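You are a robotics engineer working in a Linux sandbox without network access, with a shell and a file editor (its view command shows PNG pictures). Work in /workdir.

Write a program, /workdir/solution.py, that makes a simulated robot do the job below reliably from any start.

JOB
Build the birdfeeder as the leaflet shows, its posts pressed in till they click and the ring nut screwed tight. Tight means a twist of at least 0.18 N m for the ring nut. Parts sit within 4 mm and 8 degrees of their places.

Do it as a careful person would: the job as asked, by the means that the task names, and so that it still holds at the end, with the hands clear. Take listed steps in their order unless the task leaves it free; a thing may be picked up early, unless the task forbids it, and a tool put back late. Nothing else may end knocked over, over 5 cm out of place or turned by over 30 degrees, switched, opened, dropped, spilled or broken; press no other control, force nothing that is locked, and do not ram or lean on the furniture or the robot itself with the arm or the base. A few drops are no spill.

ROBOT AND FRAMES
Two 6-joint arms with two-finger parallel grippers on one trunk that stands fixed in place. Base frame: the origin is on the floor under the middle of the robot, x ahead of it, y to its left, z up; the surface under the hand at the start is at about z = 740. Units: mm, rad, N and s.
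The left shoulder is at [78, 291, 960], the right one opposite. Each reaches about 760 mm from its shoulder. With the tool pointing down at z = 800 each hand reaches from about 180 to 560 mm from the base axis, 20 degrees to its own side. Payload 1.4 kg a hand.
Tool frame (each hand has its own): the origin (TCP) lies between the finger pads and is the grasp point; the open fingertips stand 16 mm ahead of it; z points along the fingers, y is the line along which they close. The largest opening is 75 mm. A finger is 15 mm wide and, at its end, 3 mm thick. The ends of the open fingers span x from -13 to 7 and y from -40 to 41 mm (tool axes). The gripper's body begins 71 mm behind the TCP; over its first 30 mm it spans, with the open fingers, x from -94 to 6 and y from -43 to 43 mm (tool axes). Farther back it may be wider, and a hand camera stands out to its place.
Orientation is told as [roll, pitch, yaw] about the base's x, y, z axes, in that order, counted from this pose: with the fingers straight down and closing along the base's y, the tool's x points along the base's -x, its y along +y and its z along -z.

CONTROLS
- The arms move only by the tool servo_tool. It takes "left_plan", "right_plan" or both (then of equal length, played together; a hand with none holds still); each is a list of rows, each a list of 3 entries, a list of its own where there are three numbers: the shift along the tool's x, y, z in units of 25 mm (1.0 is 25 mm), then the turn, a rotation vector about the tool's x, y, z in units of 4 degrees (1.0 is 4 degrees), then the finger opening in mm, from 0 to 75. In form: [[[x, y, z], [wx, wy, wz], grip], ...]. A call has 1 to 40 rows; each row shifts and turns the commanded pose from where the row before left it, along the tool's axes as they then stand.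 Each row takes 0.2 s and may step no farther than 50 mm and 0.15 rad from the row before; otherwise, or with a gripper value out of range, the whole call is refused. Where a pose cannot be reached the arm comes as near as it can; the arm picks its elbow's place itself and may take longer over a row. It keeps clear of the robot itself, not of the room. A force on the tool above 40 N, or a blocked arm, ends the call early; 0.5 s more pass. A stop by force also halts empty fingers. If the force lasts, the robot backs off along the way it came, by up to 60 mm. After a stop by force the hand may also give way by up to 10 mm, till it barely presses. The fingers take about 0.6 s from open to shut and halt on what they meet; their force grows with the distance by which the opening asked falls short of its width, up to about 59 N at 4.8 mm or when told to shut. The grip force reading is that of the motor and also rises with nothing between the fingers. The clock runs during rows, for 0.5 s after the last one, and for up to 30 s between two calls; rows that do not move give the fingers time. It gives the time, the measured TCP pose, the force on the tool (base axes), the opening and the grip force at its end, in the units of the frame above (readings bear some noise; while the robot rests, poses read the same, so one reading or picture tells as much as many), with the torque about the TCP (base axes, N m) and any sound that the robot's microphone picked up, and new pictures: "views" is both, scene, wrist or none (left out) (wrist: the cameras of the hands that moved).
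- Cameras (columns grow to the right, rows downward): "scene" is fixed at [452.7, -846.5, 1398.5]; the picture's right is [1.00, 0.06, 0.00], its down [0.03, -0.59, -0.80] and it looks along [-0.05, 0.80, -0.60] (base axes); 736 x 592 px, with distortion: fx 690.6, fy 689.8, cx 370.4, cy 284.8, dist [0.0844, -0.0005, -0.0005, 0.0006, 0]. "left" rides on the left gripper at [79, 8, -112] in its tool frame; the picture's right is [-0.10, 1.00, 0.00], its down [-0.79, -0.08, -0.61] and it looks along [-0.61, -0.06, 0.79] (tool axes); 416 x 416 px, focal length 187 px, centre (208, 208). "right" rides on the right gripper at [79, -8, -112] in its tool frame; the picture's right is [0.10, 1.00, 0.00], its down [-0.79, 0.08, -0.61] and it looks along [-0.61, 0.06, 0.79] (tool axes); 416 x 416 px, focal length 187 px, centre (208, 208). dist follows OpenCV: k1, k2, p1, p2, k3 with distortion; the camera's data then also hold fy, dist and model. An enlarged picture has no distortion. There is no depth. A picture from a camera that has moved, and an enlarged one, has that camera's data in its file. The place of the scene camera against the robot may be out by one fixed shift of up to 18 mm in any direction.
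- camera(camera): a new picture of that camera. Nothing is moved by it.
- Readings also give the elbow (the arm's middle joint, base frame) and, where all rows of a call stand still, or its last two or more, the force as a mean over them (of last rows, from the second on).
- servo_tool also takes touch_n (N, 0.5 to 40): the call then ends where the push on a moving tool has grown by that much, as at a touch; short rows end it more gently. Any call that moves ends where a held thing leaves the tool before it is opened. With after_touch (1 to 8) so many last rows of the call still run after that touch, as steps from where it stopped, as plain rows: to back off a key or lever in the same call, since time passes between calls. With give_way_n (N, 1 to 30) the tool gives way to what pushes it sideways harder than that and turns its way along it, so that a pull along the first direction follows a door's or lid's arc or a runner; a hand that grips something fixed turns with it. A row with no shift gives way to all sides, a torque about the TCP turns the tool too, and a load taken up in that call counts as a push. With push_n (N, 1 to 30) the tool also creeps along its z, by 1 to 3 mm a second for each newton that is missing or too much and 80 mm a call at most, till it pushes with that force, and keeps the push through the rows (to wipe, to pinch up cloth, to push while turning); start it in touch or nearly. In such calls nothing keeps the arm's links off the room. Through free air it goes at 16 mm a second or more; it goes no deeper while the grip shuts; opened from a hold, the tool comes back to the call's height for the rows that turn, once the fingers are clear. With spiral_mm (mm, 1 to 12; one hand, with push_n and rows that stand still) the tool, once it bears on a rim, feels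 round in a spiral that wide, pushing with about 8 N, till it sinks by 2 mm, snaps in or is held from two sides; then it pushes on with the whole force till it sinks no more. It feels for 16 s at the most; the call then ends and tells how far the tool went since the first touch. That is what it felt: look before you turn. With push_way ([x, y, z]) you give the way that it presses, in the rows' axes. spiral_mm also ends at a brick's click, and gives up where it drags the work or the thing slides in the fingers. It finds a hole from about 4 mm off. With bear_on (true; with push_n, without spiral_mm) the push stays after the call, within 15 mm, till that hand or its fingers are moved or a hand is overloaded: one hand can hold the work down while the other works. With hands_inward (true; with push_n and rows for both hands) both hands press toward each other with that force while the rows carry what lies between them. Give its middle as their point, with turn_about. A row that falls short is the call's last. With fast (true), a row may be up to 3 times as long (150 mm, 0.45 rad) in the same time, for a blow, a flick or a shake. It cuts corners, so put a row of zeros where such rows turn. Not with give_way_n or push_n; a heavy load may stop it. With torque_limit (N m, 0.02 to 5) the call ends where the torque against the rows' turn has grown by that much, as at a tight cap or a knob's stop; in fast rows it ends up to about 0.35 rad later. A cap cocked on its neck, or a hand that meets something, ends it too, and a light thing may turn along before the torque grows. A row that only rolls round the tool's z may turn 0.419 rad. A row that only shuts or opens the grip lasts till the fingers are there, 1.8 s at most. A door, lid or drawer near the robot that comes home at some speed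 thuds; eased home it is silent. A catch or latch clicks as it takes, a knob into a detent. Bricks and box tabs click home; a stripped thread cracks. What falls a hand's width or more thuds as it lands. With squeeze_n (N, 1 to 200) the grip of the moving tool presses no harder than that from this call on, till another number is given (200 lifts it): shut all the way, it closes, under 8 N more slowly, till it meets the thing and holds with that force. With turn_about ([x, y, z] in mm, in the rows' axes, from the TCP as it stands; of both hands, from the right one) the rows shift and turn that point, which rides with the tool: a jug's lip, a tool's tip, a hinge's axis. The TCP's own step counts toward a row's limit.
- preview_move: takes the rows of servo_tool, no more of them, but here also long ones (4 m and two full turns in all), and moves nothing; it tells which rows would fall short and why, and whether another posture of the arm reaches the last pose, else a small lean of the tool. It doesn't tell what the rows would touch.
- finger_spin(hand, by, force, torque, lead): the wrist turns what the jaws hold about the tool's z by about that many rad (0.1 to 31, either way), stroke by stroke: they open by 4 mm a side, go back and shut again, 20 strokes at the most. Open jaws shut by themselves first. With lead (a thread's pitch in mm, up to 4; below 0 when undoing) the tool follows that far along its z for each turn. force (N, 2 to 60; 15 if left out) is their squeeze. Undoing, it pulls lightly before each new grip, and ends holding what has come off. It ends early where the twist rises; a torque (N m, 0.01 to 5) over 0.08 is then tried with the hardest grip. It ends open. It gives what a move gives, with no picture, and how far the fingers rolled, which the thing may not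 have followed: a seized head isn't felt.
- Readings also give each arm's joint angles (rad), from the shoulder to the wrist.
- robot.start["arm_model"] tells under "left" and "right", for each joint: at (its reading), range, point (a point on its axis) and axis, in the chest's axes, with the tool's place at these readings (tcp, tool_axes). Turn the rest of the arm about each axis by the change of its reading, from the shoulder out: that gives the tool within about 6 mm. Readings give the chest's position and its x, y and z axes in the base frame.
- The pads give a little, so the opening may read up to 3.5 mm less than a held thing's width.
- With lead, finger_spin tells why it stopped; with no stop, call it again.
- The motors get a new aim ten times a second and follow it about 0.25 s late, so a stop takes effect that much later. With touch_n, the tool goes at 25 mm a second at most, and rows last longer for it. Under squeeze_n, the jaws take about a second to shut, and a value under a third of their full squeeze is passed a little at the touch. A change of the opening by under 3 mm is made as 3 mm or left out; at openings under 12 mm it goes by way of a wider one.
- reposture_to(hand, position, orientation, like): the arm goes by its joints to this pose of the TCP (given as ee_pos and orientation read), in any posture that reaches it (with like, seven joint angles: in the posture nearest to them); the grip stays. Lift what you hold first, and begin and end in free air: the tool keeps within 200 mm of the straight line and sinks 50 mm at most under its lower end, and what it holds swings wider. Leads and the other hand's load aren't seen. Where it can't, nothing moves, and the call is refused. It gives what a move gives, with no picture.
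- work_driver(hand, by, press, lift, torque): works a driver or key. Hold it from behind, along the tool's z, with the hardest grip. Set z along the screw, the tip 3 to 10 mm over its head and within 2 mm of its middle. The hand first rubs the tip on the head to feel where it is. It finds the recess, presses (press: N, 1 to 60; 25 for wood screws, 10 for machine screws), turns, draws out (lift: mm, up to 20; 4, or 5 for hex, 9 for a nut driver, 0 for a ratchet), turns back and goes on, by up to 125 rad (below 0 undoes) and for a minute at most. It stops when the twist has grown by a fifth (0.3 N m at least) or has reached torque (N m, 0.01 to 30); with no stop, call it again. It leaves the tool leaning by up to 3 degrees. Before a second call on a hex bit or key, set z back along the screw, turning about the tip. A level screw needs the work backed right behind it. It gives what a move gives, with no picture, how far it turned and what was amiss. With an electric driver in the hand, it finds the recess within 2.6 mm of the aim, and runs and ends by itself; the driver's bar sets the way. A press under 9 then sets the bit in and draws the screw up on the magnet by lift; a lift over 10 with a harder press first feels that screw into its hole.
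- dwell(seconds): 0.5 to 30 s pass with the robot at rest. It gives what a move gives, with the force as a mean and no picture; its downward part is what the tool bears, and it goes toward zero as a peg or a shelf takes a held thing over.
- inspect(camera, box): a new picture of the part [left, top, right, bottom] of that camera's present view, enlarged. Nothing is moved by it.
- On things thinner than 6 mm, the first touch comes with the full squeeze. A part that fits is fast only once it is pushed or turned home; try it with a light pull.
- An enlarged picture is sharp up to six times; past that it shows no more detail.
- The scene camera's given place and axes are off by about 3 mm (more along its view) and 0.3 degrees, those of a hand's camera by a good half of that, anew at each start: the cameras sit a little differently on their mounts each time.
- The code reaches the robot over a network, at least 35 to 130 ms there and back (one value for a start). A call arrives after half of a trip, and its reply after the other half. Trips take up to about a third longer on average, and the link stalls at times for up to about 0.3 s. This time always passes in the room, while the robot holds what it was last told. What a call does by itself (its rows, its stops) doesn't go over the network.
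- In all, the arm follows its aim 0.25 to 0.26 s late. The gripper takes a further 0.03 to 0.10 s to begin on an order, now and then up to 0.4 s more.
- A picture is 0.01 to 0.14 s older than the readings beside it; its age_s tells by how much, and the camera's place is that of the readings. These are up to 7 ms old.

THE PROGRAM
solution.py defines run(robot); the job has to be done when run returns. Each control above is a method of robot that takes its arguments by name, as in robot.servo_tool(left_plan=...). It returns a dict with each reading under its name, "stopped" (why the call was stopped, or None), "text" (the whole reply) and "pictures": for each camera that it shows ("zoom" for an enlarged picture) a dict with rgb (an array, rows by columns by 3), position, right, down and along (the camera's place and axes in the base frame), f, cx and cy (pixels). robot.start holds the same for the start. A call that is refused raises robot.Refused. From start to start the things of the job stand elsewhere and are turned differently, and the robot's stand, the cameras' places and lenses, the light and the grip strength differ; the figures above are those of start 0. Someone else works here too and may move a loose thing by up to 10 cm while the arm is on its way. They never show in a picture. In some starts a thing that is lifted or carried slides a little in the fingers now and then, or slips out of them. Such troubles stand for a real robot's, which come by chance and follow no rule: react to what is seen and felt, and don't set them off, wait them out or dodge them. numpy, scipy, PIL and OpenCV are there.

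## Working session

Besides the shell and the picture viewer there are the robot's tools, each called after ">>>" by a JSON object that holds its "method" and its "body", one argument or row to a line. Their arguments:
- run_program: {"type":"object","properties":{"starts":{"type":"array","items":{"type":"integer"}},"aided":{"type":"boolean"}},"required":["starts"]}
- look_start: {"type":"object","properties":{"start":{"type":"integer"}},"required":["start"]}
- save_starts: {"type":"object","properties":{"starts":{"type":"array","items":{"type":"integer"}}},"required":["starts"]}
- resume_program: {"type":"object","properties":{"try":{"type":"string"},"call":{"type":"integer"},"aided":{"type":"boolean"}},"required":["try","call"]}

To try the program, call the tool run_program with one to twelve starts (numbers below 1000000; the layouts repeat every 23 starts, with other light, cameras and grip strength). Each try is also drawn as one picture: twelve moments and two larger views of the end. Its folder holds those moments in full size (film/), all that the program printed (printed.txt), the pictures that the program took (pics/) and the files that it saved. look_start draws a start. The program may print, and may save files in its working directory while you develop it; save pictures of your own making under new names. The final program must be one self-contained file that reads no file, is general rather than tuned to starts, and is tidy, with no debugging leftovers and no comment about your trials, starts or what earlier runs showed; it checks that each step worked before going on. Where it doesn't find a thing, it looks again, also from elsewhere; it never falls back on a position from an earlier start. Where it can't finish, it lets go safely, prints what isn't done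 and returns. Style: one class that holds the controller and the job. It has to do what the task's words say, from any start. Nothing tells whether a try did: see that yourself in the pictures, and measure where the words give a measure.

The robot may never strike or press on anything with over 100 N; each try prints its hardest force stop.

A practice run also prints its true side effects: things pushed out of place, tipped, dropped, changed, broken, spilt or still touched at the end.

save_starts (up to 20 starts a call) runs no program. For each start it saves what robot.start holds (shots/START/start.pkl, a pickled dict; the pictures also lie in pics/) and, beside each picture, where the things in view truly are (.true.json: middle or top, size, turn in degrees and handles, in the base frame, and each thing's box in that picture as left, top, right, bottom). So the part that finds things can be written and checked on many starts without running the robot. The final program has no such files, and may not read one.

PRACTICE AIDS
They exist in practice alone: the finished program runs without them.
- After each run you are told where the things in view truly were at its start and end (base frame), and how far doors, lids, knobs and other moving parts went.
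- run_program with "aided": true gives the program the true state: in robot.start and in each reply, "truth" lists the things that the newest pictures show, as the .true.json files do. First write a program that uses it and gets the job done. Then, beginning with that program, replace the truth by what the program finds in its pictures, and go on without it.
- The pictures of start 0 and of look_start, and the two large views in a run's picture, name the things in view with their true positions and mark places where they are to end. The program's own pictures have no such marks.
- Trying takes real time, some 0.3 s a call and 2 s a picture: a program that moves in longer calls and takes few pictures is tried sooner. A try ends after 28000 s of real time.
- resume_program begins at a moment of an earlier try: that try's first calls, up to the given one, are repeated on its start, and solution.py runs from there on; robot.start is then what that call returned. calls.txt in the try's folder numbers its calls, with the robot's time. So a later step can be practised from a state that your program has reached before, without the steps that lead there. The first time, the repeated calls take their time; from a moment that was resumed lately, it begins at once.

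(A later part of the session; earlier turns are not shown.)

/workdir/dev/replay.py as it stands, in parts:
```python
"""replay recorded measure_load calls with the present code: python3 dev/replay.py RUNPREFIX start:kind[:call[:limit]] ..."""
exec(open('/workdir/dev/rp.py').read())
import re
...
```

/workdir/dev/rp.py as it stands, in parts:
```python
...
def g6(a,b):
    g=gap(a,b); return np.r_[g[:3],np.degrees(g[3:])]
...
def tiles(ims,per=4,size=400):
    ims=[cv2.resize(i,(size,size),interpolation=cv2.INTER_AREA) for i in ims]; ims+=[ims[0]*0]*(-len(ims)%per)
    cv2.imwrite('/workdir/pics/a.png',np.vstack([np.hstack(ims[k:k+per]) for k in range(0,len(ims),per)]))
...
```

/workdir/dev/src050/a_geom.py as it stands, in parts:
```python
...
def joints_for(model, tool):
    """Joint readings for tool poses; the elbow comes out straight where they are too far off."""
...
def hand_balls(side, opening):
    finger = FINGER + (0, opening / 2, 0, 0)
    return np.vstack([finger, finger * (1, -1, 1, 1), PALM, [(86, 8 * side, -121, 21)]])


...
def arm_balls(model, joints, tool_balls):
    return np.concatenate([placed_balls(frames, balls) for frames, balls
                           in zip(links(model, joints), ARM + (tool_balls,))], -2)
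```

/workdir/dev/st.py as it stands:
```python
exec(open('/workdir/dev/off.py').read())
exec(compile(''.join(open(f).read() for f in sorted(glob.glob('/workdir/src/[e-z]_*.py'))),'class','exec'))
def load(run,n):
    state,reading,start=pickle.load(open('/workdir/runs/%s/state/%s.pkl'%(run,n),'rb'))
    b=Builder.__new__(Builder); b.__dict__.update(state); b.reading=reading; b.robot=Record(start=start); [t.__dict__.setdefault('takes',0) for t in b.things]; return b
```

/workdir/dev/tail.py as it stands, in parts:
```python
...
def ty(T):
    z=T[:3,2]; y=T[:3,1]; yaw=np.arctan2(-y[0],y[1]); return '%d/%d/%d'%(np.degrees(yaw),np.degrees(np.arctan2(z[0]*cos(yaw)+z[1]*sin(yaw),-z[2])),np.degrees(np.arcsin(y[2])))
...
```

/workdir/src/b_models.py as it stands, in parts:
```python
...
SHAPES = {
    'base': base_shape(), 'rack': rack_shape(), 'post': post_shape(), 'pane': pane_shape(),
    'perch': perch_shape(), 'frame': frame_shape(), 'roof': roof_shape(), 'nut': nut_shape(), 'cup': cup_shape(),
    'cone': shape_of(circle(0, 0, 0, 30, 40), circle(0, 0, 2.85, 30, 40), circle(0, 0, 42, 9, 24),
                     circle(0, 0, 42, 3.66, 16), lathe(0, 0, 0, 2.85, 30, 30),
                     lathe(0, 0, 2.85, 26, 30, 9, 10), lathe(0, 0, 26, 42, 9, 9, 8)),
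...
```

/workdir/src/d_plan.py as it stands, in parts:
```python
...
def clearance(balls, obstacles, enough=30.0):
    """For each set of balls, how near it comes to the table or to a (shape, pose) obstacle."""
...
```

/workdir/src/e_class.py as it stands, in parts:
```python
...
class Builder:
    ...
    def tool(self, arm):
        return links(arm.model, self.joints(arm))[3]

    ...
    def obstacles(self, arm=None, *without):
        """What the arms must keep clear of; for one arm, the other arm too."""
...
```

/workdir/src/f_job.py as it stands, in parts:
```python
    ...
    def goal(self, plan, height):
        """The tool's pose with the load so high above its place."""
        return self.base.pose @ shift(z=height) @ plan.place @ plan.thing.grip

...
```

```bash
cd /workdir && awk -F'[][ ]' '$2>=883 && $2<=1012' runs/059_start27/log.txt | grep -v "measure_load\|line_up\|CHECK\|scan\|search" | cut -c1-200 | head -50
```

```text
[883 1314s 1878w]   fit confirm perch q0.91 69 [ 0.6   0.65  1.46 -0.08 -0.01  0.02]
[883 1314s 1878w]   fit confirm perch q0.91 69 [-0.1   0.88  2.06  0.44  0.37  0.04]
[883 1314s 1878w]   -> None
[883 1314s 1878w] install perch
[883 1314s 1878w] plan   perch
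[883 1314s 1878w]   plan right v6.4 [ 203.96 -192.27] 93/24/13 -> [  -0. -107.] 97/23/0 rel 0.0 grip [-2.6  -0.02 45.49]
[883 1314s 1878w] take 
[884 1318s 1882w] grasp 
[886 1322s 1886w]   fit measure perch q0.90 79 [ 2.78 -1.04 -1.24 -0.06  0.71  0.03]
[889 1324s 1889w]   fit measure perch q0.90 87 [-0.57 -0.53 -1.03 -0.16  0.15  0.18]
[893 1327s 1894w]   held 11.2 [ 0.26 -0.   -0.58  0.    0.    0.  ]
[896 1330s 1902w]    reply {'stopped': 'stopped in row 8 (right hand): the held thing left the tool; the commanded pose is now the measured one', 'heard': 'thud'} []
[896 1333s 1902w] install RAISED the right arm was stopped on its way
[898 1333s 1904w] TROUBLE the right arm was stopped on its way []
[898 1333s 1904w] install perch
[902 1341s 1913w]   identify perch OK s0.34/0.78 q0.76 65 [386.  -37.2 740.2   1.6  -0.6 109.5]
[902 1341s 1913w] plan   perch
[902 1341s 1914w]   plan right v12.2 [386.02 -37.23] 109/24/0 -> [  -0. -107.] 97/22/0 rel 0.0 grip [-2.44  0.06 45.53]
[902 1341s 1914w] take 
[903 1345s 1917w] grasp 
[905 1350s 1923w]   fit measure perch q0.55 42 [ 7.29 -7.32 -6.48 -1.87 -1.26  0.28]
[908 1353s 1927w]   fit measure perch q0.61 46 [-0.68  0.91 -1.41 -0.34  0.28 -0.58]
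[912 1358s 1932w]   held 10.4 [-1.72  0.   -0.98 -0.   -0.   -0.  ]
[916 1363s 1945w]   fit fit_feeder base q0.20 72 [-8.42  6.34  4.52 -0.43  0.   -1.98]
[916 1363s 1945w] install RAISED the base was not where it had been
[918 1363s 1950w] TROUBLE the base was not where it had been []
[918 1363s 1950w] install perch
[918 1363s 1950w] find_base left
[920 1368s 1969w]   fit find_base base q0.45 413 [-14.94  50.38  -1.08  -0.07  -0.54  -9.57]
[921 1374s 1989w]     glide<travel [12.09 -5.82 33.15] rot [-2.85  0.76 -0.68] F [2.2, 3.8, 0.5] lag [-0.1  0.8  0.5] w 10.4
[924 1384s 2009w]   fit find_base base q0.42 363 [-19.21  54.    -0.19   0.05   0.34  -8.23]
[926 1391s 2025w]   fit find_base base q0.38 386 [-14.35  53.32  -1.17   0.2   -0.16  -6.89]
[928 1398s 2041w]   fit find_base base q0.42 360 [-14.43  54.71  -2.65   0.16   0.08  -6.89]
[928 1398s 2041w] strayed base
[931 1406s 2073w]   identify base no s0.67/0.67 q0.43 493 [430.2 201.6 740.3   1.7  -0.6  -5.3]
[934 1428s 2127w]   identify base no s0.59/0.70 q0.70 791 [430.7 200.7 739.7   0.2  -0.1 -95.6]
[937 1452s 2160w]   identify base no s0.34/0.33 q0.16 154 [468.  185.8 744.2   0.5  -1.4  52.5]
[940 1455s 2167w]   identify base no s0.46/0.48 q0.26 258 [448.3 198.8 738.8   0.   -0.1 154.1]
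[943 1459s 2174w]   identify base no s0.38/0.40 q0.41 317 [427.8 201.8 738.7   0.    0.1  -2.3]
[948 1466s 2204w]   identify base no s0.54/0.55 q0.69 599 [431.6 201.  739.8   0.1  -0.1 -95.6]
[951 1486s 2246w]   identify base no s0.55/0.53 q0.24 245 [474.1 200.3 728.    0.5  -0.5 -42.1]
[954 1502s 2281w]   identify base no s0.53/0.54 q0.23 221 [449.9 130.5 729.1  -0.7  -0.2  27.6]
[957 1518s 2305w]   identify base no s0.47/0.48 q0.17 134 [ 465.   181.   738.3    0.5    1.3 -135.1]
[962 1528s 2322w]   identify base no s0.33/0.37 q0.68 366 [430.  201.  737.3  -0.1   0.4 -95.6]
[973 1552s 2373w]   identify base no s0.49/0.54 q0.21 196 [463.8 198.7 741.9  -0.6  -2.   54.2]
[976 1574s 2402w]   identify base no s0.44/0.39 q0.20 174 [407.5 181.4 744.8  -2.   -0.5 -33.6]
[979 1580s 2412w]   identify base no s0.35/0.35 q0.16 161 [459.7 192.4 730.7   0.7   2.5  51.7]
[982 1585s 2421w]   identify base no s0.49/0.46 q0.18 181 [ 425.1  171.5  732.9    1.4    0.6 -131.2]
[985 1591s 2451w]   identify base no s0.53/0.56 q0.18 153 [441.4 154.8 736.9   1.2   0.3 145. ]
[986 1591s 2492w]   identify base no s0.31/0.56 q0.19 173 [ 415.8  150.   748.4   -2.7    0.4 -126.7]
```

```bash
cd /workdir && cat > /tmp/t7.py <<'EOF'
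exec(open('/workdir/dev/rp.py').read())
run='059_start27'
calls=[l.split() for l in open('/workdir/runs/%s/calls.txt'%run) if l.split()[0].isdigit()]
pc=[int(c[0]) for c in calls if c[3] in('inspect','camera') and int(c[0])>494]
fs=sorted((x for x in glob.glob('/workdir/runs/%s/pics/*.png'%run) if not x.split('/')[-1].startswith('000')),key=lambda x:int(x.split('/')[-1].split('_')[0]))
P=dict(zip(pc,fs[-len(pc):]))
ns=[int(a) for a in sys.argv[1:]]
ims=[]
for n in ns:
    im=cv2.imread(P[n]); im=(255*(im/255.)**.7).astype(np.uint8); cv2.putText(im,str(n),(5,25),0,.8,(0,0,255),2); ims.append(im)
tiles(ims,4,360)
b=load(run,622); p=b.task; a=p.arm; print('grip change',g6(inv(p.grip),inv(p.thing.grip)).round(1),ty(b.tool(a)))
for h in (18,0):
    T=b.goal(p,h); balls=arm_balls(a.model,joints_for(a.model,T),hand_balls(a.side,36))[None]
    print(h,ty(T),[(([n for n,s in SHAPES.items() if s is o[0]]+['chest'])[0],round(float(clearance(balls,[o])[0]),1)) for o in b.obstacles() if clearance(balls,[o])[0]<12],clearance(balls,[]),joints_for(a.model,T).round(2))
EOF
python3 /tmp/t7.py 603 604 606 607 613 614 623 624 897 898 902 905
```

```text
grip change [-1.9  2.9  5.1 -5.4 20.1  1.6] 66/68
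18 67/70 [('base', -5.2), ('rack', -24.4), ('post', -5.2), ('post', -5.2), ('post', -5.2), ('post', -5.2), ('pane', -5.2), ('pane', -5.2), ('pane', -5.2), ('pane', -5.2), ('roof', -5.2), ('frame', -5.2), ('cone', -5.2), ('washer', -5.2), ('cup', -5.2), ('perch', -5.2), ('perch', -5.2), ('perch', -5.2), ('perch', -5.2), ('nut', -5.2), ('chest', -5.2)] [-5.24] [ 0.66  0.69  2.39 -1.12  1.1  -0.17]
0 67/70 [('base', -23.2), ('rack', -23.2), ('post', -23.2), ('post', -23.2), ('post', -23.2), ('post', -23.2), ('pane', -23.2), ('pane', -23.2), ('pane', -23.2), ('pane', -23.2), ('roof', -23.2), ('frame', -23.2), ('cone', -23.2), ('washer', -23.2), ('cup', -23.2), ('perch', -23.2), ('perch', -23.2), ('perch', -23.2), ('perch', -23.2), ('nut', -23.2), ('chest', -23.2)] [-23.24] [ 0.66  0.77  2.37 -1.18  1.1  -0.17]
```

```bash
cd /workdir; ls; wc -l src/*.py; cat src/a_geom.py src/b_models.py
```

```text
__pycache__
build.sh
dev
feas.sh
idst.py
mm.py
mont.py
mv.py
pics
resume.txt
runs
sc.py
shots
sl.sh
sm.py
solution.py
src
start0
sv.py
top.sh
   197 src/a_geom.py
   265 src/b_models.py
   326 src/c_vision.py
   224 src/d_plan.py
   433 src/e_class.py
   436 src/f_job.py
    84 src/g_nut.py
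   171 src/h_main.py
  2136 total
"""Builds the birdfeeder with two soft arms, guided by the cameras on the hands.

Poses are 4 x 4 matrices (or stacks of them) in mm. A part's own frame has its origin in the
middle of its foot and its z pointing up, as the part stands in the finished feeder.
"""
from itertools import product
from types import SimpleNamespace as Record

import cv2
import numpy as np
from numpy import cos, pi, radians, sin
from numpy.linalg import inv, norm
from scipy.ndimage import binary_fill_holes
from scipy.optimize import least_squares
from scipy.sparse.csgraph import dijkstra
from scipy.spatial.distance import cdist
from scipy.spatial.transform import Rotation

TABLE = 740.0


# ---------------------------------------------------------------- poses

def shift(x=0.0, y=0.0, z=0.0):
    x, y, z = np.broadcast_arrays(x, y, z)
    out = np.tile(np.eye(4), x.shape + (1, 1))
    out[..., :3, 3] = np.stack([x, y, z], -1)
    return out


def about(axis, angle):
    out = np.tile(np.eye(4), np.shape(angle) + (1, 1))
    i, j = (axis + 1) % 3, (axis + 2) % 3
    out[..., i, i] = out[..., j, j] = cos(angle)
    out[..., j, i], out[..., i, j] = sin(angle), -sin(angle)
    return out


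def pose(position=(0, 0, 0), rotvec=(0, 0, 0)):
    out = np.eye(4)
    out[:3, :3], out[:3, 3] = cv2.Rodrigues(np.array(rotvec, float))[0], position
    return out


def turn_of(frame):
    return Rotation.from_matrix(frame[..., :3, :3]).as_rotvec()


def carry(frame, points):
    return np.asarray(points, float) @ frame[..., :3, :3].swapaxes(-1, -2) + (
        frame[..., None, :3, 3] if frame.ndim > 2 else frame[:3, 3])


def nudged(frame, step, pivot):
    """The frame shifted by step[:3] and turned about the pivot by step[3:], in the outer axes."""
    return pose(pivot + step[:3], step[3:]) @ shift(*-pivot) @ frame


def gap(start, end):
    """The step that nudges one frame, about its origin, onto the other."""
    return np.r_[end[:3, 3] - start[:3, 3], turn_of(end @ inv(start))]


def abreast(start, end, frame):
    """The pose on the straight line through start and end that is abreast of the frame."""
    step = gap(start, end)
    return nudged(start, step * ((frame - start)[:3, 3] @ step[:3]) / (step[:3] @ step[:3] + 1e-6), start[:3, 3])


def padded(points, margin):
    """The corners of a cube round each of the points."""
    return (points[:, None] + margin * np.array(list(product((-1, 1), repeat=3)))).reshape(-1, 3)


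def yaw_of(frame):
    return np.arctan2(frame[1, 0], frame[0, 0])


def unit(vectors):
    return vectors / np.maximum(norm(vectors, axis=-1, keepdims=True), 1e-9)


def pointing(yaw, tilt):
    """The tool with its fingers swung up from straight down by tilt, toward the heading yaw."""
    return about(2, yaw) @ about(1, pi - tilt)


def read_pose(reply, hand):
    turn = Rotation.from_euler('xyz', reply[hand + '_orientation'])
    return pose(reply[hand + '_ee_pos'], turn.as_rotvec()) @ about(1, pi)


def camera_pose(picture):
    axes = Rotation.from_matrix(np.array([picture[key] for key in ('right', 'down', 'along')]).T)
    return pose(picture['position'], axes.as_rotvec())


# ---------------------------------------------------------------- arms

LOW = np.array([-2.583, -1.536, 0.4, -1.536, 0.035, -2.059])
HIGH = np.array([3.019, 2.059, 3.054, 1.536, 3.107, 2.059])
WRIST = np.array([-44, 0, -166.3])
UPPER_ARM, FOREARM, FOREARM_ANGLE = 264, np.hypot(245, 60), np.arctan2(60, 245)
LEVERS = np.array([650, 650, 480, 280, 210, 150])
SOFTNESS = np.array([3.5, 2.7, 2.7, 50, 45, 45]) * 1e-6


def arm_model(side, values=np.zeros(14)):
    """An arm's errors: how far its root is shifted and leans, its joints' offsets, and their sag."""
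    root = shift(60, 300 * side, 960) @ pose(values[:3], (*radians(values[3:5]), 0))
    return Record(side=side, root=root, offsets=radians(values[5:11]), sag=radians(values[11:14]))


def bending(model, joints):
    """How far the joints truly stand from their readings."""
    upper, fore, hand = np.moveaxis(np.cumsum(joints[..., 1:4], -1), -1, 0)
    at_wrist = 1.7 * sin(hand) - 0.4 * cos(hand)
    at_elbow = at_wrist + 4.4 * sin(fore) - 1.1 * cos(fore)
    out = np.zeros_like(joints) + model.offsets
    out[..., 1:4] += model.sag * np.stack([at_elbow + 7.9 * sin(upper), at_elbow, at_wrist], -1)
    return out


def links(model, joints):
    """Frames of the upper arm, forearm, wrist and tool for these joint readings."""
    side, q = model.side, np.moveaxis(joints + bending(model, joints), -1, 0)
    upper = model.root @ about(2, -side * q[0]) @ shift(20) @ about(1, q[1])
    fore = upper @ shift(z=UPPER_ARM) @ about(1, q[2] - pi / 2)
    wrist = fore @ shift(245, 0, 60) @ about(1, q[3] - pi / 2)
    tool = (wrist @ shift(z=-74) @ about(0, side * (q[4] - pi / 2)) @ about(2, side * q[5])
            @ about(1, pi) @ shift(*-WRIST))
    return upper, fore, wrist, tool


def joints_for(model, tool):
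    """Joint readings for tool poses; the elbow comes out straight where they are too far off."""
    side, tool = model.side, inv(model.root) @ tool
    x, y, z = np.moveaxis((tool @ shift(*WRIST))[..., :3, 3], -1, 0)
    heading = np.arctan2(y, x)
    m = about(2, -heading) @ tool @ about(1, pi)
    pitch = np.arctan2(m[..., 0, 2], m[..., 2, 2])
    out, up = np.hypot(x, y) - 20 + 74 * sin(pitch), z + 74 * cos(pitch)
    bend = np.arccos(np.clip((out ** 2 + up ** 2 - UPPER_ARM ** 2 - FOREARM ** 2)
                             / (2 * UPPER_ARM * FOREARM), -1, 1))
    shoulder = np.arctan2(out, up) - np.arctan2(FOREARM * sin(bend), UPPER_ARM + FOREARM * cos(bend))
    elbow = bend + FOREARM_ANGLE
    true = np.stack([-side * heading, shoulder, elbow, pitch + pi - shoulder - elbow,
                     pi / 2 - side * np.arcsin(np.clip(m[..., 1, 2], -1, 1)),
                     side * np.arctan2(m[..., 1, 0], m[..., 1, 1])], -1)
    return true - bending(model, true - bending(model, true))


def winding(model, joints, point, force):
    """How far past these readings the soft joints must be aimed to exert the force at a point."""
    local = carry(inv(links(model, joints)[3]), [point])
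    levers = (carry(links(model, joints + 1e-4 * np.eye(6))[3], local)[:, 0] - point) / 1e-4
    return SOFTNESS * (levers @ force)


def leeway(joints):
    return np.minimum(joints - LOW, HIGH - joints).min(-1)


def balls_along(start, end, radius, pitch):
    """Rows of x, y, z and radius."""
    count = int(np.ceil(norm(np.subtract(end, start)) / pitch)) + 1
    return np.c_[np.linspace(start, end, count), np.full(count, radius)]


FINGER = np.vstack([
    balls_along((back + r, r, z), (7 - r, r, z), r, max(5, 1.5 * r))
    for z, back, r in ((14.5, -7, 1.5), (10, -11, 2), (4, -16, 2.7), (-3, -22, 3.4), (-11, -29, 4.3),
                       (-20, -37, 6), (-31, -48, 8.5), (-44, -66, 11), (-55, -94, 12))])
PALM = np.vstack([balls_along((-85, y, -74), (-5, y, -74), 14, 16) for y in (-34, -17, 0, 17, 34)]
                 + [balls_along((-44, 0, -105), (-44, 0, -165), 33, 20),
                    balls_along((-80, 0, -100), (-80, 0, -100), 20, 20),
                    balls_along((-10, 0, -122), (70, 0, -122), 11, 10)])
ARM = (balls_along((0, 0, 170), (0, 0, 264), 55, 50),
       np.vstack([balls_along((0, 0, 0), (60, 0, 60), 58, 45), balls_along((100, 0, 60), (245, 0, 60), 46, 36)]),
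       np.vstack([balls_along((45, 0, -74), (75, 0, -74), 48, 30), balls_along((0, 0, 0), (30, 0, -35), 44, 30)]))


def hand_balls(side, opening):
    finger = FINGER + (0, opening / 2, 0, 0)
    return np.vstack([finger, finger * (1, -1, 1, 1), PALM, [(86, 8 * side, -121, 21)]])


def placed_balls(frames, balls):
    radii = np.broadcast_to(balls[:, 3:], frames.shape[:-2] + (len(balls), 1))
    return np.concatenate([carry(frames, balls[:, :3]), radii], -1)


def arm_balls(model, joints, tool_balls):
    return np.concatenate([placed_balls(frames, balls) for frames, balls
                           in zip(links(model, joints), ARM + (tool_balls,))], -2)


# ---------------------------------------------------------------- shapes

SIGNS = (-1, 1)
CORNERS = list(product(SIGNS, SIGNS))


def line(start, end, count, radius=0.0, core=0.0):
    """Samples of a sharp edge or, given a radius, of a bar that is rounded about a square core."""
    start, end = np.array(start, float), np.array(end, float)
    return [('edges', (*point, *unit(end - start), radius, core))
            for point in np.linspace(start, end, count + 2)[1:-1]]


def circle(x, y, z, r, count):
    return [('edges', (x + r * cos(a), y + r * sin(a), z, -sin(a), cos(a), 0, 0, 0))
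            for a in np.arange(count) * 2 * pi / count]


def square(x, y, z, half, count):
    return sum((line((x - half, y + k * half, z), (x + half, y + k * half, z), count)
                + line((x + k * half, y - half, z), (x + k * half, y + half, z), count)
                for k in SIGNS), [])


def risers(x, y, foot, top, half_x, half_y, count):
    return sum((line((x + i * half_x, y + j * half_y, foot), (x + i * half_x, y + j * half_y, top), count)
                for i, j in CORNERS), [])


def block(x, y, foot, top, half_x, half_y):
    return [('blocks', (x, y, (foot + top) / 2, half_x, half_y, (top - foot) / 2))]


def lathe(x, y, foot, top, foot_r, top_r, count=0):
    """A solid of revolution, with so many samples on each side of its outline."""
    slope = (top_r - foot_r) / (top - foot)
    return [('lathes', (x, y, foot, top, foot_r, slope))] + [
        ('flanks', (x, y, z, foot_r + slope * (z - foot), slope, k))
        for z in np.linspace(foot, top, count + 2)[1:-1] for k in SIGNS]


def shape_of(*pieces):
    """Collects edges for fitting pictures and solids for hiding and for collisions."""
    rows = sum(pieces, [])
    shape = Record(**{name: np.array([row for kind, row in rows if kind == name], float).reshape(-1, width)
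                      for name, width in (('edges', 8), ('flanks', 6), ('blocks', 6), ('lathes', 6))})
    bounds = [(b[:3], b[3:]) for b in shape.blocks]
    for x, y, foot, top, r, slope in shape.lathes:
        r = max(r, r + slope * (top - foot))
        bounds.append((np.array([x, y, (foot + top) / 2]), np.array([r, r, (top - foot) / 2])))
    shape.low = np.min([middle - half for middle, half in bounds], 0)
    shape.high = np.max([middle + half for middle, half in bounds], 0)
    shape.middle = (shape.low + shape.high) / 2
    return shape


def joined(shape, *others):
    """One shape made of this one and of others, given as (shape, pose), that stand square on it."""
    pieces = []
    for part, where in ((shape, np.eye(4)),) + others:
        turn = where[:3, :3]
        pieces += [('edges', (*carry(where, e[:3]), *turn @ e[3:6], *e[6:])) for e in part.edges]
        pieces += [('flanks', (*carry(where, f[:3]), *f[3:])) for f in part.flanks]
        pieces += [('blocks', (*carry(where, b[:3]), *np.abs(turn) @ b[3:])) for b in part.blocks]
        pieces += [('lathes', (*carry(where, c[:3]), c[3] + where[2, 3], *c[4:])) for c in part.lathes]
    return shape_of(pieces)


def hulls(shape):
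    """Corner points of each of the shape's solids."""
    angles = np.arange(12) * pi / 6
    return [b[:3] + b[3:] * list(product(SIGNS, repeat=3)) for b in shape.blocks] + [
        np.vstack([np.c_[x + radius * cos(angles), y + radius * sin(angles), np.full(12, z)]
                   for z, radius in ((foot, r), (top, r + slope * (top - foot)))])
        for x, y, foot, top, r, slope in shape.lathes]


def balls_of(shape):
    """Balls that cover the shape, for when it is carried."""
    pitch = np.clip(np.prod(np.sort(shape.high - shape.low)[1:]) ** 0.5 / 7, 9, 24)
    counts = np.ceil((shape.high - shape.low) / pitch).astype(int)
    cell = (shape.high - shape.low) / counts
    points = shape.low + cell * (np.indices(counts).reshape(3, -1).T + 0.5)
    points = points[distance(shape, points) < 0.45 * pitch]
    return np.c_[points, np.full(len(points), 0.6 * cell.max())]


def distance(shape, points):
    """Signed distance from points in the shape's frame to its solids."""
    p = points[:, None]
    beyond = np.abs(p - shape.blocks[:, :3]) - shape.blocks[:, 3:]
    x, y, foot, top, r, slope = shape.lathes.T
    out, up, height = np.hypot(p[..., 0] - x, p[..., 1] - y) - r, p[..., 2] - foot, top - foot
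    nearest = np.clip((out * slope + up) / (1 + slope ** 2), 0, height)
    wall = np.hypot(out - slope * nearest, up - nearest)
    return np.c_[norm(np.maximum(beyond, 0), axis=-1) + np.minimum(beyond.max(-1), 0),
                 np.where(out > slope * np.clip(up, 0, height), wall, np.max([-up, up - height, -wall], 0))].min(1)


FLOOR, RIM, SOCKET_TOP, RING_TOP, ROD_TOP = 8.5, 24.0, 21.9, 16.1, 222.0
POST_SHOULDER, POST_TOP, PANE_TOP, EYE = 125.7, 136.0, 108.0, 28.0


def base_shape():
    pieces = [square(0, 0, RIM, 115, 36), square(0, 0, RIM, 99, 30), square(0, 0, 0.8, 115, 12),
              risers(0, 0, 0, RIM, 115, 115, 4), block(0, 0, 0, FLOOR, 115, 115),
              lathe(0, 0, FLOOR, 180, 2.95, 2.95, 28), lathe(0, 0, 180, ROD_TOP - 0.8, 2.95, 2.95, 24),
              circle(0, 0, ROD_TOP, 2.2, 16)]
    for k in SIGNS:
        pieces += [block(107 * k, 0, 0, RIM, 8, 115), block(0, 107 * k, 0, RIM, 115, 8),
                   circle(79 * k, -79, RING_TOP, 21.4, 24), circle(79 * k, -79, RING_TOP, 18.4, 24),
                   circle(79 * k, -79, FLOOR, 21.4, 12), lathe(79 * k, -79, FLOOR, RING_TOP, 21.4, 21.4)]
    for i, j in CORNERS:
        x, y = 45 * i, 45 * j
        pieces += [square(x, y, SOCKET_TOP, 13.4, 7), square(x, y, SOCKET_TOP, 9.4, 5),
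                   square(x, y, FLOOR, 13.4, 4), risers(x, y, FLOOR, SOCKET_TOP, 13.4, 13.4, 3),
                   block(x, y, 0, SOCKET_TOP, 13.4, 13.4),
                   circle(35 * i, 107 * j, RIM, 3.3, 8), circle(107 * j, 35 * i, RIM, 3.3, 8)]
    return shape_of(*pieces)


def post_shape(half=8.85, groove=2.05):
    pieces = [risers(0, 0, 1, POST_SHOULDER, half, half, 16), square(0, 0, 0, half, 10),
              risers(0, 0, 15, POST_SHOULDER, groove, half, 7),
              risers(0, 0, 15, POST_SHOULDER, half, groove, 7), block(0, 0, 0, POST_SHOULDER, half, half),
              square(0, 0, 15, half, 4), lathe(0, 0, POST_SHOULDER, POST_TOP, 5, 5, 3), circle(0, 0, POST_TOP, 4.5, 16)]
    for i, j in CORNERS:
        corner = (i * half, j * half, POST_SHOULDER)
        pieces += [line((i * groove, j * half, POST_SHOULDER), corner, 3),
                   line((i * half, j * groove, POST_SHOULDER), corner, 3)]
    return shape_of(*pieces)


def pane_shape(half=39.2, thick=1.4):
    return shape_of(block(0, 0, 0, PANE_TOP, half, thick), risers(0, 0, 0, PANE_TOP, half, thick, 22),
                    *(line((-half, k * thick, z), (half, k * thick, z), 18)
                      for k in SIGNS for z in (0, PANE_TOP)))


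def perch_shape(half=52, thick=6, edge=4, bar=36.1, leg=3):
    core, end = thick - edge, half - thick
    pieces = [block(0, 0, bar - thick, bar + thick, end, core), block(0, 0, bar - core, bar + core, end, thick),
              block(0, 0, bar - 4.3, bar + 4.3, half - 2, 4.3), line((-end, 0, bar), (end, 0, bar), 30, edge, core)]
    for k in SIGNS:
        pieces += [lathe(35 * k, 0, 0, bar - thick, leg, leg, 9), circle(35 * k, 0, 0, leg, 10),
                   line((k * end, -core, bar), (k * end, core, bar), 3, edge, core),
                   line((k * end, 0, bar - core), (k * end, 0, bar + core), 3, edge, core)]
    return shape_of(*pieces)


def frame_shape(outer=59, inner=30.1, top=12):
    middle, half = (outer + inner) / 2, (outer - inner) / 2
    return shape_of(risers(0, 0, 0, top, outer, outer, 3),
                    *(square(0, 0, z, outer, 24) + square(0, 0, z, inner, 12) for z in (0.3, top)),
                    *(block(k * middle, 0, 0, top, half, outer) + block(0, k * middle, 0, top, outer, half)
                      for k in SIGNS),
                    *(circle(45 * i, 45 * j, top, 5.5, 14) for i, j in CORNERS))


def roof_shape(half=85, brim=6, eaves=11, knob=14.9, neck=46.2, top=66.3):
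    steps = [(z, half + (knob - half) * (z - eaves) / (neck - eaves)) for z in (eaves, 22, 34)]
    return shape_of(square(0, 0, brim, half, 30), square(0, 0, eaves, half, 30),
                    *(block(0, 0, brim, z, a, a) for z, a in steps), lathe(0, 0, eaves, neck, half, knob),
                    block(0, 0, 0, brim, 29, 29), lathe(0, 0, neck, top, knob, knob, 8),
                    circle(0, 0, top, knob, 30), circle(0, 0, top, 3.5, 16), circle(0, 0, neck, knob, 12))


def cup_shape(foot=16.9, heel=1.2, rim=20, top=25.95, ridge=18.5, crest=27.05):
    return shape_of(circle(0, 0, top, rim, 40), circle(0, 0, crest, ridge, 16), circle(0, 0, heel, foot, 30),
                    lathe(0, 0, heel, top, foot, rim, 10), lathe(0, 0, top, crest, rim, ridge),
                    lathe(0, 0, 0, heel, foot - 1.5, foot))


def barrel_pieces(radius=8.87, length=12.9):
    return [lathe(0, 0, 0, length, radius, radius, 8), lathe(0, 0, length, length + 4, radius, 6, 2),
            circle(0, 0, 0, radius, 28), circle(0, 0, length, radius, 12), circle(0, 0, 0, 3.9, 10)]


def nut_shape(eye=EYE, ring=11.7, wire=3.3):
    pieces = barrel_pieces()
    for a in np.arange(32) * pi / 16:
        x, z = ring * cos(a), eye + ring * sin(a)
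        pieces += [[('edges', (x, 0, z, -sin(a), 0, cos(a), wire, 0))]]
    for a in np.arange(12) * pi / 6:
        z = eye + ring * sin(a)
        pieces += [block(ring * cos(a), 0, z - 2, z + 2, 2, wire - 0.5)]
    return shape_of(*pieces)


def rack_shape(near=-233, far=26, half=135, top=18):
    corners = [(near, -half), (far, -half), (far, half), (near, half)]
    return shape_of(block((near + far) / 2, 0, 0, top, (far - near) / 2, half),
                    *(circle(x, y, top, 3.3, 6) for x in (-211, -161) for y in (-105, -35, 35, 105)),
                    *(line((*corners[k - 1], z), (*corners[k], z), 30) for k in range(4) for z in (0.5, top)))


def fingers_shape(opening):
    pieces = [block(-44, 0, -86, -62, 50, 46)]
    for k in SIGNS:
        tip, heel, root, crest, knee, top = ((x, k * (opening / 2 + y), z) for x, y, z in (
            (5.7, 0.2, 14.6), (-7.3, 0.2, 14.6), (-44.4, 2, -28.1),
            (5.7, 2.9, 13.6), (5.6, 7.6, -12.1), (5.6, 23.7, -50.1)))
        pieces += [line(tip, heel, 6), line(heel, root, 20), line(crest, knee, 14), line(knee, top, 20),
                   line(tip, (*crest[:2], tip[2]), 3)]
    return shape_of(*pieces)


SHAPES = {
    'base': base_shape(), 'rack': rack_shape(), 'post': post_shape(), 'pane': pane_shape(),
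    'perch': perch_shape(), 'frame': frame_shape(), 'roof': roof_shape(), 'nut': nut_shape(), 'cup': cup_shape(),
    'cone': shape_of(circle(0, 0, 0, 30, 40), circle(0, 0, 2.85, 30, 40), circle(0, 0, 42, 9, 24),
                     circle(0, 0, 42, 3.66, 16), lathe(0, 0, 0, 2.85, 30, 30),
                     lathe(0, 0, 2.85, 26, 30, 9, 10), lathe(0, 0, 26, 42, 9, 9, 8)),
    'washer': shape_of(circle(0, 0, 5, 13, 40), circle(0, 0, 0, 13, 40), circle(0, 0, 5, 3.54, 20),
                       lathe(0, 0, 0, 5, 13, 13, 2)),
}
BARREL = shape_of(*barrel_pieces())
CHEST = shape_of(block(0, 0, 770, 872, 168, 470), block(-60, 0, 870, 1900, 110, 90), block(0, 0, 1400, 1900, 200, 200),
                 *(lathe(60, 300 * k, 850, 1000, 75, 75) for k in SIGNS))
LEAFLET = shape_of(block(800, 0, TABLE, 880, 190, 350), block(830, 0, TABLE, 1020, 150, 350))
UNSEEN = {'base': shape_of(block(560, 0, TABLE, TABLE + ROD_TOP, 280, 280)),
          'rack': shape_of(block(550, 0, TABLE, TABLE + POST_TOP, 300, 700))}
RACK_PLACES = {'post': [shift(0, y, 4) for y in (105, 35, -35, -105)],
               'pane': [shift(x, y, 4) @ about(2, pi / 2) for x in (-109, -57) for y in (62, -62)]}
FULL_RACK = joined(SHAPES['rack'], *((SHAPES[kind], place) for kind in RACK_PLACES for place in RACK_PLACES[kind]))

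COUNTS = dict(base=1, rack=1, roof=1, frame=1, cone=1, cup=2, perch=4, washer=1, nut=1, post=4)


def yaws(span, pitch):
    return about(2, radians(np.arange(0, span, pitch)))


def attitudes(kind):
    """The ways in which a loose thing may rest on the table, each with the turns that differ."""
    if kind == 'nut':
        rests = [shift(z=z) @ about(0, lean) @ about(2, roll) @ shift(z=-18) for z, lean, roll
                 in ((8.7, pi / 2, -0.5), (8.7, pi / 2, 0), (8.7, pi / 2, 0.5), (12.4, 1.36, pi / 2))]
        return [yaws(360, 15) @ rest for rest in rests] + [yaws(180, 30)]
    if kind == 'perch':
        return [yaws(180, 10)] + [yaws(180, 10) @ shift(z=6) @ about(0, 1.49 * k) @ shift(z=-36) for k in SIGNS]
    if kind == 'post':
        return [yaws(90, 15), yaws(360, 10) @ shift(z=8.85) @ about(0, pi / 2) @ shift(z=-68)]
    if kind == 'rack':
        return [about(2, radians(np.arange(-30, 31, 6)))]
    return [yaws(90, 9) if kind in ('base', 'roof', 'frame') else yaws(1, 1)]


def rested(kind, where):
    """The pose raised or lowered till the thing rests on the table; the nut also tips till it lies lowest."""
    axis, pivot = unit(np.cross(where[:3, 2], (0, 0, 1))), carry(where, (0, 0, 16))
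    poses = np.array([nudged(where, np.r_[0, 0, 0, axis * radians(angle)], pivot)
                      for angle in (range(-25, 26) if kind == 'nut' else [0])])
    lowest = carry(poses, np.vstack(hulls(SHAPES[kind])))[..., 2].min(1)
    return shift(z=TABLE - lowest.max()) @ poses[lowest.argmax()]


def fallen(thing):
    return thing.kind == 'perch' and thing.pose[2, 2] < 0.7


def within_reach(point):
    return 150 < point[0] < 800 and abs(point[1]) < 650
```

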